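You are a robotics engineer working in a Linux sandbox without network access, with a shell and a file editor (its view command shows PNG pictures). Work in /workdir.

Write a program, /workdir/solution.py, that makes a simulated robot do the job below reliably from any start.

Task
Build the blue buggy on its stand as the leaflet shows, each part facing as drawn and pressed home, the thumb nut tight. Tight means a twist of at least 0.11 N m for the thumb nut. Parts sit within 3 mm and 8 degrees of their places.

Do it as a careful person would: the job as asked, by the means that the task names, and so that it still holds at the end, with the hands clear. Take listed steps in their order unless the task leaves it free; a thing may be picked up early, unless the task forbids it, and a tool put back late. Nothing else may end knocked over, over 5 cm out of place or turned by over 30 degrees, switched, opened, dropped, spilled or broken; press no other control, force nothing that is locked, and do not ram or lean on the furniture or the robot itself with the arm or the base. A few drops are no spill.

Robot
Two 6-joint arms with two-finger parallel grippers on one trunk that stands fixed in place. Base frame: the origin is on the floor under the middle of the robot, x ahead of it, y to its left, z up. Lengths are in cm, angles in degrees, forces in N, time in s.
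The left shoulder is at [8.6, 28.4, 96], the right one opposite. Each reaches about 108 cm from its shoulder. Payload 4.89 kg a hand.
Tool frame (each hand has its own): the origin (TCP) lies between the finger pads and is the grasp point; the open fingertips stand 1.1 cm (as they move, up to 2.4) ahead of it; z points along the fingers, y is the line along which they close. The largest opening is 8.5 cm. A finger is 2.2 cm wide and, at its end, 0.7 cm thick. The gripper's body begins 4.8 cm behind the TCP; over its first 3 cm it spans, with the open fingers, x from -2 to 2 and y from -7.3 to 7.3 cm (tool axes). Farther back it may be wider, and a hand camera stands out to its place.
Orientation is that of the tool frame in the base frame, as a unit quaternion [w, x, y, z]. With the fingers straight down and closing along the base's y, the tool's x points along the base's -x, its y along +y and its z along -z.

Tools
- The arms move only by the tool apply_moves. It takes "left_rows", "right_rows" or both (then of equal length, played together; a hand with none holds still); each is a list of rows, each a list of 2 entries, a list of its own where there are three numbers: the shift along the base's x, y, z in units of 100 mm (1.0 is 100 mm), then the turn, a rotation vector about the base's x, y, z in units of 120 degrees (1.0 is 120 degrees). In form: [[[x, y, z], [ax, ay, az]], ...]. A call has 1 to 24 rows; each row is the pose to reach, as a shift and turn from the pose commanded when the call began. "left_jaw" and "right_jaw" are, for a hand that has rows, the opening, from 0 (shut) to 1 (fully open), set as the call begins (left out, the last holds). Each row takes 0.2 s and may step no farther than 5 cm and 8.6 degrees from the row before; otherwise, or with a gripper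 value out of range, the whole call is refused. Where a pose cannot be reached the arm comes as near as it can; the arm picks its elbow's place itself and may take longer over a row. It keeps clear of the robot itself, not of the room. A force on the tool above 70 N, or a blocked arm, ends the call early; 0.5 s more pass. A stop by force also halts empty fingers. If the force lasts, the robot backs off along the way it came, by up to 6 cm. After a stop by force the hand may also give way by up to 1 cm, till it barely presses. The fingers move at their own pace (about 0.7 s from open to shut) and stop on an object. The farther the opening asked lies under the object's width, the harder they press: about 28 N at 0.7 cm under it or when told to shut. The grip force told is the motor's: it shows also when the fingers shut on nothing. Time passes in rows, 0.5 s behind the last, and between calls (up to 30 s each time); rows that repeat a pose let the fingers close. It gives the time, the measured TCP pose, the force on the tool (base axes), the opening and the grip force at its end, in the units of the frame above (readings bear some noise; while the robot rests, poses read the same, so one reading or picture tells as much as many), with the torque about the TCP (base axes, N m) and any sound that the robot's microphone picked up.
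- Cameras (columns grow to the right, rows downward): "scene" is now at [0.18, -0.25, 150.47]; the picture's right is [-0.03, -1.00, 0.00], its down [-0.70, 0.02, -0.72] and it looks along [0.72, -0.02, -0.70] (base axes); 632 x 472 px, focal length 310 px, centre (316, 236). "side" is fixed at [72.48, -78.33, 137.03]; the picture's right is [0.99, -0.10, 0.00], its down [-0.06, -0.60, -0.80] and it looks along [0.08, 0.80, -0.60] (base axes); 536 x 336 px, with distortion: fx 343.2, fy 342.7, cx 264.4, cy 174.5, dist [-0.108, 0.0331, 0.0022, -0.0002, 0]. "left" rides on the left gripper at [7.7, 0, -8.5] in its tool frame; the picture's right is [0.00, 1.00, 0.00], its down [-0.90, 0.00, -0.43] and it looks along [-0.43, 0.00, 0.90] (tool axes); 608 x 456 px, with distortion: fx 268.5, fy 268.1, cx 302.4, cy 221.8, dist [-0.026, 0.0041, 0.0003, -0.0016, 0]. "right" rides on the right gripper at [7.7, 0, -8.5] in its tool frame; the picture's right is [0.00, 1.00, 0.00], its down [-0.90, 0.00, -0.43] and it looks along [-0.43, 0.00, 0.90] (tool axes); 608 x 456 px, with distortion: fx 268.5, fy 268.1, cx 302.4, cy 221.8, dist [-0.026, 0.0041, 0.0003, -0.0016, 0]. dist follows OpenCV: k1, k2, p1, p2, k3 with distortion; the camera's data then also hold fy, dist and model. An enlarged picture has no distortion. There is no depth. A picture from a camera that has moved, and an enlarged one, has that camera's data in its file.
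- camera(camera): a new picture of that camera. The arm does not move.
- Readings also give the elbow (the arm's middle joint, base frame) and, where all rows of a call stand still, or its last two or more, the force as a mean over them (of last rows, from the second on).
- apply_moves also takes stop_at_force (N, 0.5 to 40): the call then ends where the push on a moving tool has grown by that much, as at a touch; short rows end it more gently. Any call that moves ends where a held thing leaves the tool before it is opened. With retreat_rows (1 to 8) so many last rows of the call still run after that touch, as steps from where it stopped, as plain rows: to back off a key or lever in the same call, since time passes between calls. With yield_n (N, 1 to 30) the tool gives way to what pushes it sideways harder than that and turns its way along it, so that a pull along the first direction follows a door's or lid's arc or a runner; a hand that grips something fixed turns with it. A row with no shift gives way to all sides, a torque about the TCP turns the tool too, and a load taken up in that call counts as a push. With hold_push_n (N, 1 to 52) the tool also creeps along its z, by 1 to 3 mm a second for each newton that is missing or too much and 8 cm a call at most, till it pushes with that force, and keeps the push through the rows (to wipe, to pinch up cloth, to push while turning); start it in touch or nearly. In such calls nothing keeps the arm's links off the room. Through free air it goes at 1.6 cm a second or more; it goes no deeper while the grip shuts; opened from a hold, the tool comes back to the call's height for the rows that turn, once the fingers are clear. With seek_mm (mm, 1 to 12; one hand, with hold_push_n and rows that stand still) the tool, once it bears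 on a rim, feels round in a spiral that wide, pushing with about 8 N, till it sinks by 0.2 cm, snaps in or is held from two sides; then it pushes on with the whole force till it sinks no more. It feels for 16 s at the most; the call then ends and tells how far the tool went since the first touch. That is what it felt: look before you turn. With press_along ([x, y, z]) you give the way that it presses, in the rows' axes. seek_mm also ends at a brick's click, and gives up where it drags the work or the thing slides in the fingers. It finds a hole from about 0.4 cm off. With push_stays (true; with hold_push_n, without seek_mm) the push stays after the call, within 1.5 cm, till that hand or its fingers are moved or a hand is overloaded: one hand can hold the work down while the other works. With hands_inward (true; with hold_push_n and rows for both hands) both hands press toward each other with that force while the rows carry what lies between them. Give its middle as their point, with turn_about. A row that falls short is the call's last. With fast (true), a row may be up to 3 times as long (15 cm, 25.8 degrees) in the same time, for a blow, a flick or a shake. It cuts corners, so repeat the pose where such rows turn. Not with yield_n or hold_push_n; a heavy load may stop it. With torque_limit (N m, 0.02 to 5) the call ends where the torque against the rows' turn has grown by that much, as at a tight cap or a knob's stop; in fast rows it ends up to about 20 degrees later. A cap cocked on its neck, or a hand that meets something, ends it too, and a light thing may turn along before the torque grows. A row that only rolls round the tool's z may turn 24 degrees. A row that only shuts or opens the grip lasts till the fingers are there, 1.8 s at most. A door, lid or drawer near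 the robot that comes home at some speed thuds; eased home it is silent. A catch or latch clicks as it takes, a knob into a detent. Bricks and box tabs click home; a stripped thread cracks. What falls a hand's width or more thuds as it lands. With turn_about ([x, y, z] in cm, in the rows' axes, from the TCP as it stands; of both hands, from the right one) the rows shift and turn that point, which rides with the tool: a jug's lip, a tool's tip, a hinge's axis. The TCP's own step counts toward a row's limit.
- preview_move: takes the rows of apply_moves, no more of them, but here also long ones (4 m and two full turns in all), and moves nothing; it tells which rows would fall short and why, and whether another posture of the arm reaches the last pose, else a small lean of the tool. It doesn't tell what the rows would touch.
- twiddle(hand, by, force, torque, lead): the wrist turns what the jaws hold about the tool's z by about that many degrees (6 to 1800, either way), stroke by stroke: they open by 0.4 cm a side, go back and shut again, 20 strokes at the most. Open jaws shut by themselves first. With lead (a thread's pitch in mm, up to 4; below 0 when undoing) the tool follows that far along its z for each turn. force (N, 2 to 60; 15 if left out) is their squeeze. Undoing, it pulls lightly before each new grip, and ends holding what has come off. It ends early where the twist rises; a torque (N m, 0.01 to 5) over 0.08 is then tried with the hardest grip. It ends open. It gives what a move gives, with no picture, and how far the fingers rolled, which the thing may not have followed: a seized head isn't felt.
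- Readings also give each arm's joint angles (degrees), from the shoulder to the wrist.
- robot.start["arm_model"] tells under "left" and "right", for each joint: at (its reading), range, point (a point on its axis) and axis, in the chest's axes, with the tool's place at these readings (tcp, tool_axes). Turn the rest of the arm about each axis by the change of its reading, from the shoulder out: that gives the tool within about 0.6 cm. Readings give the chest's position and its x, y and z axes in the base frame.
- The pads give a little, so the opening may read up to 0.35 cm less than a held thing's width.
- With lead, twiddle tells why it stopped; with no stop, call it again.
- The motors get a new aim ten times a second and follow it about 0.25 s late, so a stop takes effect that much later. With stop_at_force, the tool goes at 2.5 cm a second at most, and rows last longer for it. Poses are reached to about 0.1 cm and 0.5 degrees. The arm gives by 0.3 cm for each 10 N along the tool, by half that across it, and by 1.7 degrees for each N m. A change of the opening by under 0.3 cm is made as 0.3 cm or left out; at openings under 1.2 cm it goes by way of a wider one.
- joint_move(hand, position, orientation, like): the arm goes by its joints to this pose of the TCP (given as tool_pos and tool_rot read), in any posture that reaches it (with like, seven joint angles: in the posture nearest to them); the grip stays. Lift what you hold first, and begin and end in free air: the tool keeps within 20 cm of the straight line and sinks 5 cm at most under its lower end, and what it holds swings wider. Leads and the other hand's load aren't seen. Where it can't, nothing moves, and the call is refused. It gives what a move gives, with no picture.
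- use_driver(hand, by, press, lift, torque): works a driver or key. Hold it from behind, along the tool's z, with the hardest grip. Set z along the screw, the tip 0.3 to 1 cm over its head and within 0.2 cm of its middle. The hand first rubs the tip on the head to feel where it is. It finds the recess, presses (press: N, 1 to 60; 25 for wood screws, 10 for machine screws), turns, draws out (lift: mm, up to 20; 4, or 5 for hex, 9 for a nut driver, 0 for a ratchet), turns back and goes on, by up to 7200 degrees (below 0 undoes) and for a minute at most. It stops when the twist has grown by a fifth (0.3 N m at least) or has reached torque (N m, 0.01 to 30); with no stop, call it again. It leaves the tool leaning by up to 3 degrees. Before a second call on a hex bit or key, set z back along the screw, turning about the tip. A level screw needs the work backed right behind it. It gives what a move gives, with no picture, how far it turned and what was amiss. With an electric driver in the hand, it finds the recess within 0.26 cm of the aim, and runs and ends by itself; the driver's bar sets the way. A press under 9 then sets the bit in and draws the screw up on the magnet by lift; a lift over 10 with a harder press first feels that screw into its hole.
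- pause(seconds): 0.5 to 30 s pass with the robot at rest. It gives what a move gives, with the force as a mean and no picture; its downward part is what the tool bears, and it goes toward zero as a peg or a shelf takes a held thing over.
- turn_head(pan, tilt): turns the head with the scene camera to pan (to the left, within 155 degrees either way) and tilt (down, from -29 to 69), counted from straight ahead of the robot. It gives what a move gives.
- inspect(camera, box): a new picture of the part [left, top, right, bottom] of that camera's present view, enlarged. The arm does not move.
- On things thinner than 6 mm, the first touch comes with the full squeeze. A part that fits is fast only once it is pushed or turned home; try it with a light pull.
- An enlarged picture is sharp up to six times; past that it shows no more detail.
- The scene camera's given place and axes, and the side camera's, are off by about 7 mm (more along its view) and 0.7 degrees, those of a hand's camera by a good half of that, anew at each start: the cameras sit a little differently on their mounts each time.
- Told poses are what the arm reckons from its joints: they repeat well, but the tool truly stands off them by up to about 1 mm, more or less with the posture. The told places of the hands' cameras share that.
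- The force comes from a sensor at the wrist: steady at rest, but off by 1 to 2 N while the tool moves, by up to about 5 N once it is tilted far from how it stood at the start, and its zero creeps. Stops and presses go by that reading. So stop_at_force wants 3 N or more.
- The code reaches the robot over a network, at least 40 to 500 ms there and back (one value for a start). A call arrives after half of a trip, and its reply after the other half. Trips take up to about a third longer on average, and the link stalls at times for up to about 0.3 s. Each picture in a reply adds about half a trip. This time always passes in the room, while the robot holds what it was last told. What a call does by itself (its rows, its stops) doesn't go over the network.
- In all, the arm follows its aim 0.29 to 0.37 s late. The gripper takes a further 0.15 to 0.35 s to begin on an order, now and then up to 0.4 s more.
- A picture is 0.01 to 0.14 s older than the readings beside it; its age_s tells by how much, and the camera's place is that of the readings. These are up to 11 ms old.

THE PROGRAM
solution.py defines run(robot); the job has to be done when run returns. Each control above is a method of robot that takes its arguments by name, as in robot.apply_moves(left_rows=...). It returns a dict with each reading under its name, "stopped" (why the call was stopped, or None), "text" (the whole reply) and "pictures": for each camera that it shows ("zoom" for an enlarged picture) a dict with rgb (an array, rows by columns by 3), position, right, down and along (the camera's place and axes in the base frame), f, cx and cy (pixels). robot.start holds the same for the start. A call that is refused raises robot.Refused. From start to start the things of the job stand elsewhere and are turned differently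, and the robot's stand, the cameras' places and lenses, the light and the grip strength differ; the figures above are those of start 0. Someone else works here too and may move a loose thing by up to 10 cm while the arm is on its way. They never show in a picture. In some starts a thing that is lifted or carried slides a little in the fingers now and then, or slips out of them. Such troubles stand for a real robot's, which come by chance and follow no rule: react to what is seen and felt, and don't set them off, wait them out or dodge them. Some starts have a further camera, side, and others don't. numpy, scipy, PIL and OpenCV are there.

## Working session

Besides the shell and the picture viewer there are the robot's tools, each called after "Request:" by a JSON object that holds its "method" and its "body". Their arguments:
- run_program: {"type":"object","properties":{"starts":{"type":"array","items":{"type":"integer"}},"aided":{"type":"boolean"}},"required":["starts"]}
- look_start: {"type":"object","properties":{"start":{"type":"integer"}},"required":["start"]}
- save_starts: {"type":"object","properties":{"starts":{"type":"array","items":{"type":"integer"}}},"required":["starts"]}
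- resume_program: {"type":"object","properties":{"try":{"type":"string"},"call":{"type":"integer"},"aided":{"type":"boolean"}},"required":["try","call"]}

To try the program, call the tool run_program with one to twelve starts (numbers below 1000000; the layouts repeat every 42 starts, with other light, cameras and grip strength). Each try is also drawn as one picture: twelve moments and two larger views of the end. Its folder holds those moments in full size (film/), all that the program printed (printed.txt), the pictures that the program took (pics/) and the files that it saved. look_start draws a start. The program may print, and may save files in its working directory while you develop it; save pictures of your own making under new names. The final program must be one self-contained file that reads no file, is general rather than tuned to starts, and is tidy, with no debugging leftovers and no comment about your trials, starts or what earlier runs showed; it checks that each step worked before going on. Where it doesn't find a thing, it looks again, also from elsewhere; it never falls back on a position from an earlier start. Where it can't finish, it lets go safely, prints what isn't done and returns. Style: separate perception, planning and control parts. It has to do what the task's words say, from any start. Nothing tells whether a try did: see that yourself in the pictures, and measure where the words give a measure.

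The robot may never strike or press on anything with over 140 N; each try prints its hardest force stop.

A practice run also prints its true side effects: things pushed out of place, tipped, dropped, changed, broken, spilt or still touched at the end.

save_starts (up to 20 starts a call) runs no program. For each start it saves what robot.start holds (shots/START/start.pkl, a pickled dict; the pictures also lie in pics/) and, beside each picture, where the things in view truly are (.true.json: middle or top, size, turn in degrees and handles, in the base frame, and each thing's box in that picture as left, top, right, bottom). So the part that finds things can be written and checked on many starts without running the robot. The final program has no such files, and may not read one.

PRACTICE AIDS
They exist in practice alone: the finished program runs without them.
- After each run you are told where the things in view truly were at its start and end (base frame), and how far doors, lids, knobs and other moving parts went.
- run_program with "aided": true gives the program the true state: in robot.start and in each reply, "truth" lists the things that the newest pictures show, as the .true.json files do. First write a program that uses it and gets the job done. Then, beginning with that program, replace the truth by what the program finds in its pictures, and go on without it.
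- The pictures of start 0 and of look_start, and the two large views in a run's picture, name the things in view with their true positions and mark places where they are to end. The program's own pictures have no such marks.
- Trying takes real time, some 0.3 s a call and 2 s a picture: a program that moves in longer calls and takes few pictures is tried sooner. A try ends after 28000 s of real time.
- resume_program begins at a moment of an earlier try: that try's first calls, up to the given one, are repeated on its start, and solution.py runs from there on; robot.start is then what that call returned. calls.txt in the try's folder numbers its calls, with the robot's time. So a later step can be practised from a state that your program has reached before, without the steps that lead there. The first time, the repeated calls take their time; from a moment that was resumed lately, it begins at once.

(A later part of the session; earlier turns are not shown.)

```bash
cd /workdir && ls -la . src dev runs && cat src/00_head.py src/05_geometry.py
```

```text
.:
total 9340
drwxr-xr-x  8 agent agent    4096 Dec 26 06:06 .
drwxr-xr-x 22 root  root     4096 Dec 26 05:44 ..
drwxr-xr-x  2 agent agent    4096 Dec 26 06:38 dev
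drwxr-xr-x  2 agent agent    4096 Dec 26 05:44 pics
drwxr-xr-x 19 agent agent    4096 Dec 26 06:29 runs
drwxr-xr-x 30 agent agent    4096 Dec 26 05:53 shots
-rw-r--r--  1 agent agent    7496 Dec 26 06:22 solution.py
drwxr-xr-x  2 agent agent    4096 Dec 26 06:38 src
drwxr-xr-x  3 agent agent    4096 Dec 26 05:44 start0
-rw-r--r--  1 agent agent     533 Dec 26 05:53 stats.py
-rw-r--r--  1 agent agent 2608752 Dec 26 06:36 v.png
-rw-r--r--  1 agent agent 1959817 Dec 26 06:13 v1.png
-rw-r--r--  1 agent agent 2510085 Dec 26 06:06 v2.png
-rw-r--r--  1 agent agent 2437078 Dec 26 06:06 v3.png

dev:
total 100
drwxr-xr-x 2 agent agent 4096 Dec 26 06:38 .
drwxr-xr-x 8 agent agent 4096 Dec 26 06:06 ..
-rw-r--r-- 1 agent agent  787 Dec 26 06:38 cal_009_start0.pkl
-rw-r--r-- 1 agent agent  787 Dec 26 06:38 cal_010_start15.pkl
-rw-r--r-- 1 agent agent  787 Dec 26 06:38 cal_010_start22.pkl
-rw-r--r-- 1 agent agent  787 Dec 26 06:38 cal_010_start6.pkl
-rw-r--r-- 1 agent agent  787 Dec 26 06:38 cal_010_start9.pkl
-rw-r--r-- 1 agent agent  658 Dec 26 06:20 d1.py
-rw-r--r-- 1 agent agent  115 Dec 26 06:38 d2.py
-rw-r--r-- 1 agent agent  176 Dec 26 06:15 d_right.npy
-rw-r--r-- 1 agent agent 2664 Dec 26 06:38 data.py
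-rw-r--r-- 1 agent agent 2643 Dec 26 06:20 dims.py
-rw-r--r-- 1 agent agent  256 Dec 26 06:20 e_right.npy
-rw-r--r-- 1 agent agent  422 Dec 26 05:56 k0.py
-rw-r--r-- 1 agent agent  788 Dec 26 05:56 k1.py
-rw-r--r-- 1 agent agent 2365 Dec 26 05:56 kin0.py
-rw-r--r-- 1 agent agent 3369 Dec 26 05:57 lib0.py
-rw-r--r-- 1 agent agent 6676 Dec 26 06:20 models0.py
-rw-r--r-- 1 agent agent 1561 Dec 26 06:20 p_chassis.json
-rw-r--r-- 1 agent agent  794 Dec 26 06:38 paints0.py
-rw-r--r-- 1 agent agent  984 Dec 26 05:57 sheet.py
-rw-r--r-- 1 agent agent 1233 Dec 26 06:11 t1.py
-rw-r--r-- 1 agent agent 1762 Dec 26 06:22 t2.py
-rw-r--r-- 1 agent agent 2686 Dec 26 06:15 tri.py

runs:
total 76
drwxr-xr-x 19 agent agent 4096 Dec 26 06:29 .
drwxr-xr-x  8 agent agent 4096 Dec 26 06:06 ..
drwxr-xr-x  4 agent agent 4096 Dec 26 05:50 002_start0
drwxr-xr-x  4 agent agent 4096 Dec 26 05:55 004_start0
drwxr-xr-x  4 agent agent 4096 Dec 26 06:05 005_start4
drwxr-xr-x  4 agent agent 4096 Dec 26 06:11 006_start10
drwxr-xr-x  4 agent agent 4096 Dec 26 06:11 006_start21
drwxr-xr-x  4 agent agent 4096 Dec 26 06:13 007_start4
drwxr-xr-x  4 agent agent 4096 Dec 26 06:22 008_start0
drwxr-xr-x  4 agent agent 4096 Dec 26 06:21 008_start15
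drwxr-xr-x  4 agent agent 4096 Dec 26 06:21 008_start22
drwxr-xr-x  4 agent agent 4096 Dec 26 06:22 008_start24
drwxr-xr-x  4 agent agent 4096 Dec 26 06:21 008_start6
drwxr-xr-x  4 agent agent 4096 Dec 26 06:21 008_start9
drwxr-xr-x  4 agent agent 4096 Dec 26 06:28 009_start0
drwxr-xr-x  4 agent agent 4096 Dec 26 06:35 010_start15
drwxr-xr-x  4 agent agent 4096 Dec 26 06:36 010_start22
drwxr-xr-x  4 agent agent 4096 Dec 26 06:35 010_start6
drwxr-xr-x  4 agent agent 4096 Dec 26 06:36 010_start9

src:
total 44
drwxr-xr-x 2 agent agent  4096 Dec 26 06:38 .
drwxr-xr-x 8 agent agent  4096 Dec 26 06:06 ..
-rw-r--r-- 1 agent agent   534 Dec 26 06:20 00_head.py
-rw-r--r-- 1 agent agent 10700 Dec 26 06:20 05_geometry.py
-rw-r--r-- 1 agent agent  6869 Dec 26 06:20 20_views.py
-rw-r--r-- 1 agent agent  9471 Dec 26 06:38 22_search.py
"""Builds the blue buggy on its stand.

The file has six parts: geometry, the kit, perception, planning, control and the job.
Lengths are in cm, angles in degrees, forces in N. A pose is a 4 x 4 matrix.
"""
import itertools
from dataclasses import dataclass, field
from functools import lru_cache

import cv2
import numpy as np
from numpy.lib.stride_tricks import sliding_window_view
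from scipy import ndimage
from scipy.optimize import least_squares
from scipy.spatial import ConvexHull
from scipy.spatial.transform import Rotation


# ======================================================================================
# Geometry
# ======================================================================================

X, Y, Z = np.eye(3)


def norm(v):
    return np.linalg.norm(v, axis=-1)


def unit(v):
    v = np.asarray(v, float)
    return v / np.maximum(norm(v), 1e-12)[..., None]


def turn(axis, degrees):
    """The matrix that turns about a unit axis."""
    x, y, z = axis
    c, s = np.cos(np.radians(degrees)), np.sin(np.radians(degrees))
    t = 1 - c
    return np.array([[t * x * x + c, t * x * y - s * z, t * x * z + s * y],
                     [t * x * y + s * z, t * y * y + c, t * y * z - s * x],
                     [t * x * z - s * y, t * y * z + s * x, t * z * z + c]])


def rotvec(rot):
    return Rotation.from_matrix(rot).as_rotvec(degrees=True)


def from_rotvec(vector):
    return turn(unit(vector), norm(vector))


def angle(a, b):
    return np.degrees(np.arccos(np.clip(unit(a) @ unit(b), -1, 1)))


def shortest_turn(a, b):
    """The least rotation that takes direction a to direction b."""
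    axis = np.cross(a, b)
    if norm(axis) < 1e-9:
        axis = np.cross(a, X if abs(unit(a)[0]) < 0.9 else Y)
    return turn(unit(axis), angle(a, b))


def swing(axis, a, b):
    """The angle about the axis from a to b."""
    a, b = a - axis * (a @ axis), b - axis * (b @ axis)
    return np.degrees(np.arctan2(axis @ np.cross(a, b), a @ b))


def pose(position=(0, 0, 0), rot=None):
    out = np.eye(4)
    out[:3, 3] = position
    if rot is not None:
        out[:3, :3] = rot
    return out


def inverse(p):
    return pose(-p[:3, :3].T @ p[:3, 3], p[:3, :3].T)


def apply(p, points):
    return np.asarray(points) @ p[:3, :3].T + p[:3, 3]


def shifted(p, shift):
    return pose(p[:3, 3] + shift, p[:3, :3])


def twisted(p, twist):
    """The pose moved by a shift and turned about its own origin (radians, outer axes)."""
    return pose(p[:3, 3] + twist[:3], from_rotvec(np.degrees(twist[3:])) @ p[:3, :3])


def twist_between(a, b):
    return np.r_[b[:3, 3] - a[:3, 3], np.radians(rotvec(b[:3, :3] @ a[:3, :3].T))]


def apart(a, b):
    """Distance and angle between two poses."""
    twist = twist_between(a, b)
    return norm(twist[:3]), np.degrees(norm(twist[3:]))


def sphere_points(count):
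    k = np.arange(count) + 0.5
    z, around = 1 - 2 * k / count, k * np.pi * (3 - 5 ** 0.5)
    return np.c_[np.sqrt(1 - z * z) * np.cos(around), np.sqrt(1 - z * z) * np.sin(around), z]


@dataclass
class Solid:
    """A convex piece: the hull of its corners, grown by the radius of its rounded edges."""
    corners: np.ndarray
    paint: str
    rounding: float = 0.0


def box(xs, ys, zs, paint, rounding=0.0):
    spans = [(min(s) + rounding, max(s) - rounding) for s in (xs, ys, zs)]
    return Solid(np.array(list(itertools.product(*spans)), float), paint, rounding)


def about(middle, half):
    return middle - half, middle + half


def lathe(axis, centre, profile, paint, sides=20):
    """A solid of revolution about axis 0, 1 or 2; the profile lists (radius, place)."""
    around = np.arange(sides) * 2 * np.pi / sides
    ring = np.c_[np.cos(around), np.sin(around)] * (1 + 3.3 / sides ** 2)
    rings = [np.insert(centre + radius * ring, axis, place, axis=1) for radius, place in profile]
    return Solid(np.concatenate(rings), paint)


def walls(xs, ys, zs, thickness, paint):
    """Four walls whose outside spans xs and ys."""
    (x0, x1), (y0, y1) = sorted(xs), sorted(ys)
    return [box((x0, x1), (y0, y0 + thickness), zs, paint),
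            box((x0, x1), (y1 - thickness, y1), zs, paint),
            box((x0, x0 + thickness), (y0 + thickness, y1 - thickness), zs, paint),
            box((x1 - thickness, x1), (y0 + thickness, y1 - thickness), zs, paint)]


def decal(face, outward=1):
    """The span of a printed mark through the face that it lies on."""
    return face - 0.06 * outward, face + 0.004 * outward


class Shape:
    """A union of solids, sampled along its edges and over its skin."""

    CREASE = np.cos(np.radians(24))

    def __init__(self, solids, spacing=0.1):
        self.solids, self.spacing = solids, spacing
        self.paints = np.array([PAINTS.index(s.paint) for s in solids])
        self.roundings = np.array([s.rounding for s in solids])
        self.corners = np.concatenate([s.corners for s in solids])
        self.hulls = [ConvexHull(s.corners) for s in solids]
        planes = [h.equations[np.unique(h.equations.round(5), axis=0, return_index=True)[1]]
                  - [0, 0, 0, s.rounding] for h, s in zip(self.hulls, solids)]
        self.planes = np.concatenate(planes)
        self.first_plane = np.cumsum([0] + [len(p) for p in planes[:-1]])
        self._sample_edges()
        self._sample_skin()
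        grow = np.repeat(self.roundings, [len(s.corners) for s in solids])[:, None]
        outer = np.concatenate([self.corners + grow * d for d in (X, Y, Z, -X, -Y, -Z)])
        self.outline = outer[ConvexHull(outer).vertices]
        self.middle = (self.outline.min(0) + self.outline.max(0)) / 2
        self.radius = norm(self.outline - self.middle).max()

    def depths(self, points):
        """How far each point lies inside each solid."""
        heights = points @ self.planes[:, :3].T + self.planes[:, 3]
        return -np.maximum.reduceat(heights, self.first_plane, axis=1)

    def _paint_at(self, points, own):
        """The paint of another solid that holds each point, or -1."""
        inside = self.depths(points) > 0
        inside[np.arange(len(points)), own] = False
        return np.where(inside.any(1), self.paints[inside.argmax(1)], -1)

    def _sample_edges(self):
        rows, first = [], 0
        for own, hull in enumerate(self.hulls):
            for face, side in itertools.product(range(len(hull.simplices)), range(3)):
                other = hull.neighbors[face, side]
                a, b = hull.equations[face, :3], hull.equations[other, :3]
                if other < face or a @ b > 0.99999:
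                    continue
                ends = np.delete(hull.simplices[face], side)
                length = norm(hull.points[ends[1]] - hull.points[ends[0]])
                count = int(length / self.spacing + (0.5 if length < 0.08 else 1))
                rows += [(*(ends + first), (k + 0.5) / count, own, *a, *b) for k in range(count)]
            first += len(hull.points)
        rows = np.array(rows)
        ends, along, own = rows[:, :2].astype(int), rows[:, 2:3], rows[:, 3].astype(int)
        a, b = rows[:, 4:7], rows[:, 7:]
        points = self.corners[ends[:, 0]] * (1 - along) + self.corners[ends[:, 1]] * along
        grow = self.roundings[own][:, None]
        beyond = self._paint_at(points + unit(a + b) * (grow + 0.028), own)
        beside = [self._paint_at(points + p * grow + 0.028 * unit(p - q), own)
                  for p, q in ((a, b), (b, a))]
        buried = (beyond >= 0) & (beside[0] >= 0) & (beside[1] >= 0)
        seam = (beyond < 0) & ((beside[0] == self.paints[own]) | (beside[1] == self.paints[own]))
        keep = np.random.default_rng(0).permutation(np.flatnonzero(~buried & ~seam))
        self.edge_ends, self.edge_along = ends[keep], along[keep]
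        self.edge_points, self.edge_solid = points[keep], own[keep]
        self.edge_faces = a[keep], b[keep]
        self.edge_ways = unit(np.cross(a, b))[keep]
        self.edge_border = (np.maximum(*beside) >= 0)[keep]
        self.edge_sharp = ((a * b).sum(1) < self.CREASE)[keep] & (grow[keep, 0] < 0.09)

    def _sample_skin(self):
        chance, rows = np.random.default_rng(1), []
        for own, hull in enumerate(self.hulls):
            triangles = hull.points[hull.simplices]
            areas = norm(np.cross(triangles[:, 1] - triangles[:, 0],
                                  triangles[:, 2] - triangles[:, 0])) / 2
            count = int(areas.sum() / (2 * self.spacing) ** 2) + 1
            picks = chance.choice(len(areas), count, p=areas / areas.sum())
            points = np.einsum('nk,nkd->nd', chance.dirichlet((1, 1, 1), count), triangles[picks])
            normals = hull.equations[picks, :3]
            rows.append(np.c_[points + normals * self.roundings[own], normals, [own] * count])
        rows = chance.permutation(np.concatenate(rows))
        rows = rows[self._paint_at(rows[:, :3] + 0.002 * rows[:, 3:6], rows[:, 6].astype(int)) < 0]
        self.skin_points, self.skin_normals = rows[:, :3], rows[:, 3:6]
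        self.skin_solid = rows[:, 6].astype(int)

    def hides(self, points, eye, own=None):
        """Which points the shape hides from the eye; a point's own solid doesn't count."""
        normals = self.planes[:, :3].astype(np.float32)
        heights = points.astype(np.float32) @ normals.T + (self.planes[:, 3] + 0.012).astype('f')
        slopes = (eye - points).astype(np.float32) @ normals.T + np.float32(1e-9)
        crossing = -heights / slopes
        enter = np.maximum.reduceat(np.where(slopes < 0, crossing, 0), self.first_plane, axis=1)
        leave = np.minimum.reduceat(np.where(slopes > 0, crossing, 1), self.first_plane, axis=1)
        hit = np.maximum(enter, 0) < leave
        if own is not None:
            hit[np.arange(len(points)), own] = False
        return hit.any(1)

    def contour(self, eye, most=500):
        """The edge samples seen from the eye: indices, places, sideways normals, weights."""
        a, b = self.edge_faces
        rays = unit(eye - self.edge_points)
        facing_a, facing_b = (rays * a).sum(1) > 0, (rays * b).sum(1) > 0
        rim = facing_a != facing_b
        across = np.cross(rays, self.edge_ways)
        drawn = (rim | (facing_a & self.edge_sharp)) & (norm(across) > 0.3)
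        seen = np.flatnonzero(drawn)[:2 * most]
        outward, across = unit(a + b)[seen], unit(across[seen])
        across *= np.where((across * outward).sum(1) < 0, -1, 1)[:, None]
        points = self.edge_points[seen] + self.roundings[self.edge_solid[seen]][:, None] * \
            np.where(rim[seen, None], across, outward)
        free = np.flatnonzero(~self.hides(points, eye, self.edge_solid[seen]))[:most]
        seen = seen[free]
        weights = np.where(rim[seen] | self.edge_border[seen], 1.0, 0.5)
        return seen, points[free], across[free], weights

    def skin(self, eye, most=300):
        """The skin samples seen from the eye, and their paints."""
        facing = (unit(eye - self.skin_points) * self.skin_normals).sum(1)
        seen = np.flatnonzero(facing > 0.25)[:2 * most]
        seen = seen[~self.hides(self.skin_points[seen], eye, self.skin_solid[seen])][:most]
        return self.skin_points[seen], self.paints[self.skin_solid[seen]]
```

```bash
cd /workdir && cat src/20_views.py src/22_search.py
```

```text
# ======================================================================================
# Perception
# ======================================================================================

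class Camera:
    """What is learnt about one camera: its error on its mount, and its colour cast."""

    def __init__(self):
        self.error = np.eye(4)
        self.white = None


class View:
    """An enlarged picture, with the things that may stand between it and what it shows."""

    def __init__(self, picture, camera, blockers=()):
        self.camera, self.blockers = camera, list(blockers)
        self.rgb = np.asarray(picture['rgb'], np.float32)
        self.focal, self.centre = picture['f'], np.array([picture['cx'], picture['cy']]) - 0.5
        u, _, v = np.linalg.svd(np.array([picture[k] for k in ('right', 'down', 'along')]).T)
        self.told = pose(picture['position'], u @ v)
        self.size = np.array(self.rgb.shape[1::-1])
        self._paints = None

    @property
    def pose(self):
        return self.told @ self.camera.error

    @property
    def eye(self):
        return self.pose[:3, 3]

    def project(self, points):
        local = apply(inverse(self.pose), points)
        return local[..., :2] / np.maximum(local[..., 2:], 0.1) * self.focal + self.centre

    def on_level(self, pixels, height):
        """Where the rays through some pixels meet a level plane."""
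        flat = (np.asarray(pixels, float) - self.centre) / self.focal
        rays = np.concatenate([flat, np.ones_like(flat[..., :1])], -1) @ self.pose[:3, :3].T
        return self.eye + rays * (height - self.eye[2]) / np.minimum(rays[..., 2:], -1e-3)

    def scale(self, point):
        """Pixels to the cm at a point."""
        return self.focal / max((point - self.eye) @ self.pose[:3, 2], 0.1)

    def shows(self, points, others=()):
        """Which points lie in the picture with no blocker or other thing before them."""
        pixels = self.project(points)
        seen = np.all((pixels > 3) & (pixels < self.size - 4), axis=1)
        for shape, where in [*self.blockers, *others]:
            back = inverse(where)
            local, eye = apply(back, points), apply(back, self.eye)
            near = norm(np.cross(unit(local - eye), shape.middle - eye)) < shape.radius
            near = np.flatnonzero(near & seen)
            if len(near):
                seen[near] = ~shape.hides(local[near], eye)
        return seen

    def sample(self, pixels, image=None):
        pixels = pixels.astype(np.float32)
        return cv2.remap(self.rgb if image is None else image, pixels[..., 0], pixels[..., 1],
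                         cv2.INTER_LINEAR, borderMode=cv2.BORDER_REPLICATE)


@dataclass
class EdgeHits:
    """Model edges in one view, and the steps in colour found on either side of them."""
    index: np.ndarray
    normals: np.ndarray
    levers: np.ndarray
    weights: np.ndarray
    offsets: np.ndarray
    strengths: np.ndarray
    pixel: float

    def match(self, twist, spread):
        """Each edge's likeliest offset after the twist, and how far to trust it."""
        moved = self.levers @ twist
        spread = max(spread, 0.8 * self.pixel)
        odds = self.strengths * np.exp(-0.5 * ((self.offsets - moved[:, None]) / spread) ** 2)
        best = odds.argmax(1)[:, None]
        odds, offsets = (np.take_along_axis(v, best, 1)[:, 0] for v in (odds, self.offsets))
        return offsets, self.weights * odds


def find_edges(view, shape, where, reach, others=(), most=400):
    """Looks for steps in colour within reach of the shape's edges."""
    index, points, normals, weights = shape.contour(apply(inverse(where), view.eye), most)
    points, normals = apply(where, points), normals @ where[:3, :3].T
    seen = view.shows(points, others) & view.shows(points + 0.06 * normals, others)
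    index, points, normals, weights = index[seen], points[seen], normals[seen], weights[seen]
    levers = np.c_[normals, np.cross(points - where[:3, 3], normals)]
    pixel = 1 / view.scale(apply(where, shape.middle))
    if not len(points):
        return EdgeHits(index, normals, levers, weights, np.zeros((0, 1)), np.zeros((0, 1)), pixel)
    step = max(0.75 * pixel, reach / 22)
    offsets = np.arange(-int(reach / step) - 4, int(reach / step) + 5) * step
    at = view.project(points)
    across = (view.project(points + 0.01 * normals) - at) / 0.01
    along = unit(across) @ [[0, 1], [-1, 0]] * 1.5
    lines = at[:, None] + offsets[None, :, None] * across[:, None]
    colours = sum(view.sample(lines + k * along[:, None]) for k in (-1, 0, 1)) / 3
    fine = ndimage.gaussian_filter1d(colours, 1.1, axis=1, order=1, mode='nearest')
    level = ndimage.gaussian_filter1d(colours.mean(2), 3, axis=1, mode='nearest')
    slope = norm(fine)
    left, middle, right = slope[:, :-2], slope[:, 1:-1], slope[:, 2:]
    peak = (middle > left) & (middle >= right)
    between = 0.5 * (left - right) / np.minimum(left - 2 * middle + right, -1e-6)
    contrast = np.maximum(middle - 1.2, 0) / (level[:, 1:-1] + 40)
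    strengths = np.where(peak, contrast / (contrast + 0.025), 0)
    top = np.argsort(-strengths, axis=1)[:, :6]
    places = np.take_along_axis(offsets[1:-1] + step * np.clip(between, -1, 1), top, 1)
    return EdgeHits(index, normals, levers, weights, places,
                    np.take_along_axis(strengths, top, 1), pixel)


@dataclass
class Fit:
    """A pose found in pictures, how well it fits, and how sharply they fix it."""
    pose: np.ndarray
    edges: float
    information: np.ndarray
    seen: int
    paint: float = 0.0


def refine(views, shape, where, spread=0.2, prior=None, others=(), most=400):
    """Fits the shape's edges to the pictures, starting from a pose about spread off.

    The prior is a pose and the information matrix of a twist away from it.
    """
    loose = np.diag([1.0] * 3 + [shape.radius ** 2] * 3)
    spreads = [s for s in (0.3, 0.18, 0.1) if s <= spread] + [0.055, 0.035]
    for wide in spreads:
        hits = [find_edges(v, shape, where, 2.5 * wide, others, most) for v in views]
        levers = np.concatenate([h.levers for h in hits])
        twist = np.zeros(6)
        for narrow in np.linspace(1, 0.6, 5) * wide:
            offsets, trust = np.concatenate([h.match(twist, narrow) for h in hits], axis=1)
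            information = (levers.T * trust) @ levers / 0.15 ** 2
            matrix, vector = information + 4 * loose, levers.T @ (trust * offsets) / 0.15 ** 2
            if prior is not None:
                matrix, vector = matrix + prior[1], vector + prior[1] @ twist_between(where, prior[0])
            twist = np.linalg.solve(matrix, vector)
        where = twisted(where, twist)
    found = sum(h.match(twist, 0.035)[1].sum() for h in hits)
    return Fit(where, found / max(sum(h.weights.sum() for h in hits), 20), information, len(levers))


def colour_features(rgb):
    """Two chroma coordinates and the log of the brightness, for table-balanced colours."""
    red, green, blue = np.moveaxis(rgb, -1, 0)
    total = red + green + blue + 0.25
    return np.stack([(red - green) / total, (red + green - 2 * blue) / (2 * total),
                     np.log(total / 3.25)], -1)


@lru_cache(None)
def paint_table():
    """For a grid of balanced colours, the chance of each paint."""
    levels = (np.arange(64) + 0.5) / 28
    features = colour_features(np.stack(np.meshgrid(levels, levels, levels, indexing='ij'), -1))
    odds = []
    for name in PAINTS:
        hue, chroma, light, *spreads = PAINT_COLOURS[name]
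        local = (features @ turn(Z, hue) - [chroma, 0, light]) / spreads
        odds.append((1 + (local ** 2).sum(-1) / 8) ** -5.5 / np.prod(spreads))
    odds = np.stack(odds, -1).reshape(-1, len(PAINTS))
    return (odds / (odds.sum(1, keepdims=True) + 0.05)).astype(np.float32)


def paint_chances(view, rgb):
    cells = np.minimum(rgb / view.camera.white * 28, 63).astype(int)
    return paint_table()[(cells[..., 0] * 64 + cells[..., 1]) * 64 + cells[..., 2]]


def learn_white(views):
    """Takes the bare table's colour in some pictures of one camera as its white."""
    colours = np.concatenate([v.rgb[::3, ::3].reshape(-1, 3) for v in views])
    grey = colours[np.ptp(colours, axis=1) < 0.25 * colours.max(1)]
    grey = grey[grey.mean(1) > 0.65 * np.percentile(grey.mean(1), 80)]
    views[0].camera.white = np.median(grey, axis=0)


def paint_weights(paints):
    """Weights of skin samples that give small patches of colour a fair say."""
    weights = (np.bincount(paints, minlength=1)[paints] + 4.0) ** -0.5
    return np.where(paints == PAINTS.index('silver'), 0, weights)


def paint_match(views, shape, where, others=()):
    """How well the colours in the pictures agree with the shape at this pose."""
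    total, weight = 0.0, 1.0
    for view in views:
        points, paints = shape.skin(apply(inverse(where), view.eye))
        points = apply(where, points)
        seen = view.shows(points, others)
        if seen.any():
            colours = view.sample(view.project(points[seen])[None])[0]
            weights = paint_weights(paints[seen])
            total += weights @ paint_chances(view, colours)[np.arange(seen.sum()), paints[seen]]
            weight += weights.sum()
    return total / weight


def judge(views, shape, where, spread=0.2, prior=None, others=(), most=400):
    """Refines a pose, and scores its colours as well."""
    fit = refine(views, shape, where, spread, prior, others, most)
    fit.paint = paint_match(views, shape, fit.pose, others)
    return fit


class Finder:
    """Searches pictures for one shape over many rotations, by sliding point templates."""

    EDGE_POINTS, SKIN_POINTS, HALO_POINTS, BINS = 60, 36, 14, 8
    SIGHTS = sphere_points(320)

    def __init__(self, shape, cell):
        self.shape, self.cell = shape, cell
        self.main_paint = np.bincount(shape.paints[shape.skin_solid]).argmax()
        self.templates = {}

    def _template(self, sight):
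        """Edge, skin and halo points as seen along one sight line, with normals and paints."""
        if sight not in self.templates:
            shape, chance = self.shape, np.random.default_rng(sight)
            eye = shape.middle + self.SIGHTS[sight] * max(30, 4 * shape.radius)
            _, edges, normals, weights = shape.contour(eye, 300)
            halo = edges + 2 * self.cell * normals
            halo = halo[~shape.hides(2 * halo - eye, eye)]
            skin, paints = shape.skin(eye)
            picks = [chance.choice(len(w), n, len(w) < 2 * n, w / w.sum()) for w, n in (
                (weights ** 2, self.EDGE_POINTS), (paint_weights(paints) + 1e-6, self.SKIN_POINTS),
                (np.ones(len(halo)), self.HALO_POINTS))]
            points = np.concatenate([edges[picks[0]], skin[picks[1]], halo[picks[2]]])
            self.templates[sight] = points - shape.middle, normals[picks[0]], paints[picks[1]]
        return self.templates[sight]

    def _responses(self, view, centre, axes, half):
        """Maps of edge direction and of paint, on a grid square to the line of sight."""
        fine = int(np.clip(self.cell * view.scale(centre) / 1.5, 1, 4))
        size = 2 * half + 1
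        ticks = ((np.arange(size * fine) + 0.5) / fine - size / 2) * self.cell
        grid = centre + ticks[None, :, None] * axes[0] + ticks[:, None, None] * axes[1]
        blur = max(0.7, 0.4 * self.cell * view.scale(centre) / fine)
        rgb = view.sample(view.project(grid), cv2.GaussianBlur(view.rgb, (0, 0), blur))
        level = cv2.blur(rgb.mean(2), (5, 5)) + 40
        dx, dy = (cv2.Sobel(rgb, cv2.CV_32F, *d) / 8 for d in ((1, 0), (0, 1)))
        xx, yy, xy = ((p * q).sum(2) for p, q in ((dx, dx), (dy, dy), (dx, dy)))
        contrast = np.maximum(np.sqrt(xx + yy) - 1.2, 0) / level
        strength, direction = contrast / (contrast + 0.04), 0.5 * np.arctan2(2 * xy, xx - yy)
        maps = [strength * np.cos(direction - k * np.pi / self.BINS) ** 8 for k in range(self.BINS)]
        chances = paint_chances(view, rgb)
        maps += [*np.moveaxis(chances, -1, 0), 1 - chances[..., self.main_paint]]
        maps = np.array(maps).reshape(-1, size, fine, size, fine)
        maps = np.concatenate([maps[:self.BINS].max((2, 4)), maps[self.BINS:].mean((2, 4))])
        return (100 * maps + 150 * ndimage.maximum_filter(maps, (1, 3, 3))).astype(np.uint8)

    def _slide(self, view, centre, rotations, shifts):
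        """The score of each rotation at each shift across the line of sight."""
        toward, distance = unit(view.eye - centre), norm(view.eye - centre)
        across = unit(np.cross(toward, view.pose[:3, 1]))
        axes = np.array([across, np.cross(toward, across), toward])
        reach = int(1.15 * self.shape.radius / self.cell) + 4
        windows = sliding_window_view(self._responses(view, centre, axes, reach + shifts),
                                      (2 * shifts + 1,) * 2, axis=(1, 2))
        sights, which = np.unique((toward @ rotations @ self.SIGHTS.T).argmax(1), return_inverse=True)
        points, normals, paints = (np.array(t)[which] for t in zip(*map(self._template, sights)))
        onto = (axes @ rotations).transpose(0, 2, 1)
        points, normals = points @ onto, normals @ onto
        cells = np.rint(points[..., :2] / (1 - points[..., 2:] / distance) / self.cell).astype(int)
        cells = np.clip(cells + reach, 0, 2 * reach)
        bins = np.rint(np.arctan2(normals[..., 1], normals[..., 0]) / np.pi * self.BINS).astype(int)
        halo = np.full((len(rotations), self.HALO_POINTS), self.BINS + len(PAINTS))
        channels = np.concatenate([bins % self.BINS, self.BINS + paints, halo], axis=1)
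        scores = np.zeros((len(rotations), 2 * shifts + 1, 2 * shifts + 1), np.uint16)
        for k in range(channels.shape[1]):
            scores += windows[channels[:, k], cells[:, k, 1], cells[:, k, 0]]
        return scores, axes

    def guesses(self, views, centre, reach, rotations, floors, count):
        """The best distinct poses with the middle near centre and the foot on one of the floors."""
        shifts = int((reach + 0.5) / self.cell) + 1
        slid = [self._slide(view, centre, rotations, shifts) for view in views]
        best = np.argsort(-sum(s.max((1, 2)).astype(int) for s, _ in slid))[:400]
        ticks = np.arange(-reach, reach + 1e-6, self.cell)
        grid = np.stack(np.meshgrid(ticks + centre[0], ticks + centre[1], floors), -1).reshape(-1, 3)
        found = []
        for k in best:
            places = grid - Z * ((self.shape.outline - self.shape.middle) @ rotations[k][2]).min()
            total = np.zeros(len(places))
            for view, (scores, axes) in zip(views, slid):
                local = (places - centre) @ axes.T
                cells = local[:, :2] / (1 - local[:, 2:] / norm(view.eye - centre)) / self.cell
                cells = np.rint(cells).astype(int) + shifts
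                inside = np.all((cells >= 0) & (cells <= 2 * shifts), axis=1)
                total[inside] += scores[k, cells[inside, 1], cells[inside, 0]]
            middle = places[total.argmax()]
            found.append((total.max(), pose(middle - rotations[k] @ self.shape.middle, rotations[k])))
        chosen = []
        for _, where in sorted(found, key=lambda f: -f[0]):
            if all(np.trace(where[:3, :3].T @ c[:3, :3]) < 2.88 or
                   norm(where[:3, 3] - c[:3, 3]) > 4 * self.cell for c in chosen):
                chosen.append(where)
                if len(chosen) == count:
                    break
        return chosen

    def find(self, views, centre, reach, rotations, floors, count=14, others=()):
        """The best fit among the guesses."""
        fits = [judge(views, self.shape, where, 2 * self.cell, None, others, 160)
                for where in self.guesses(views, centre, reach, rotations, floors, count)]
        fits = sorted(fits, key=lambda fit: -fit.edges - fit.paint)[:3]
        fits += [judge(views, self.shape, fit.pose, 0.2, None, others) for fit in fits]
        return max(fits, key=lambda fit: fit.edges + fit.paint)


def spins(ups, step):
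    """The rotations that turn one of these directions of a part upward, at every heading."""
    return np.array([turn(Z, heading) @ shortest_turn(up, Z)
                     for up in ups for heading in np.arange(0, 360, step)])
```

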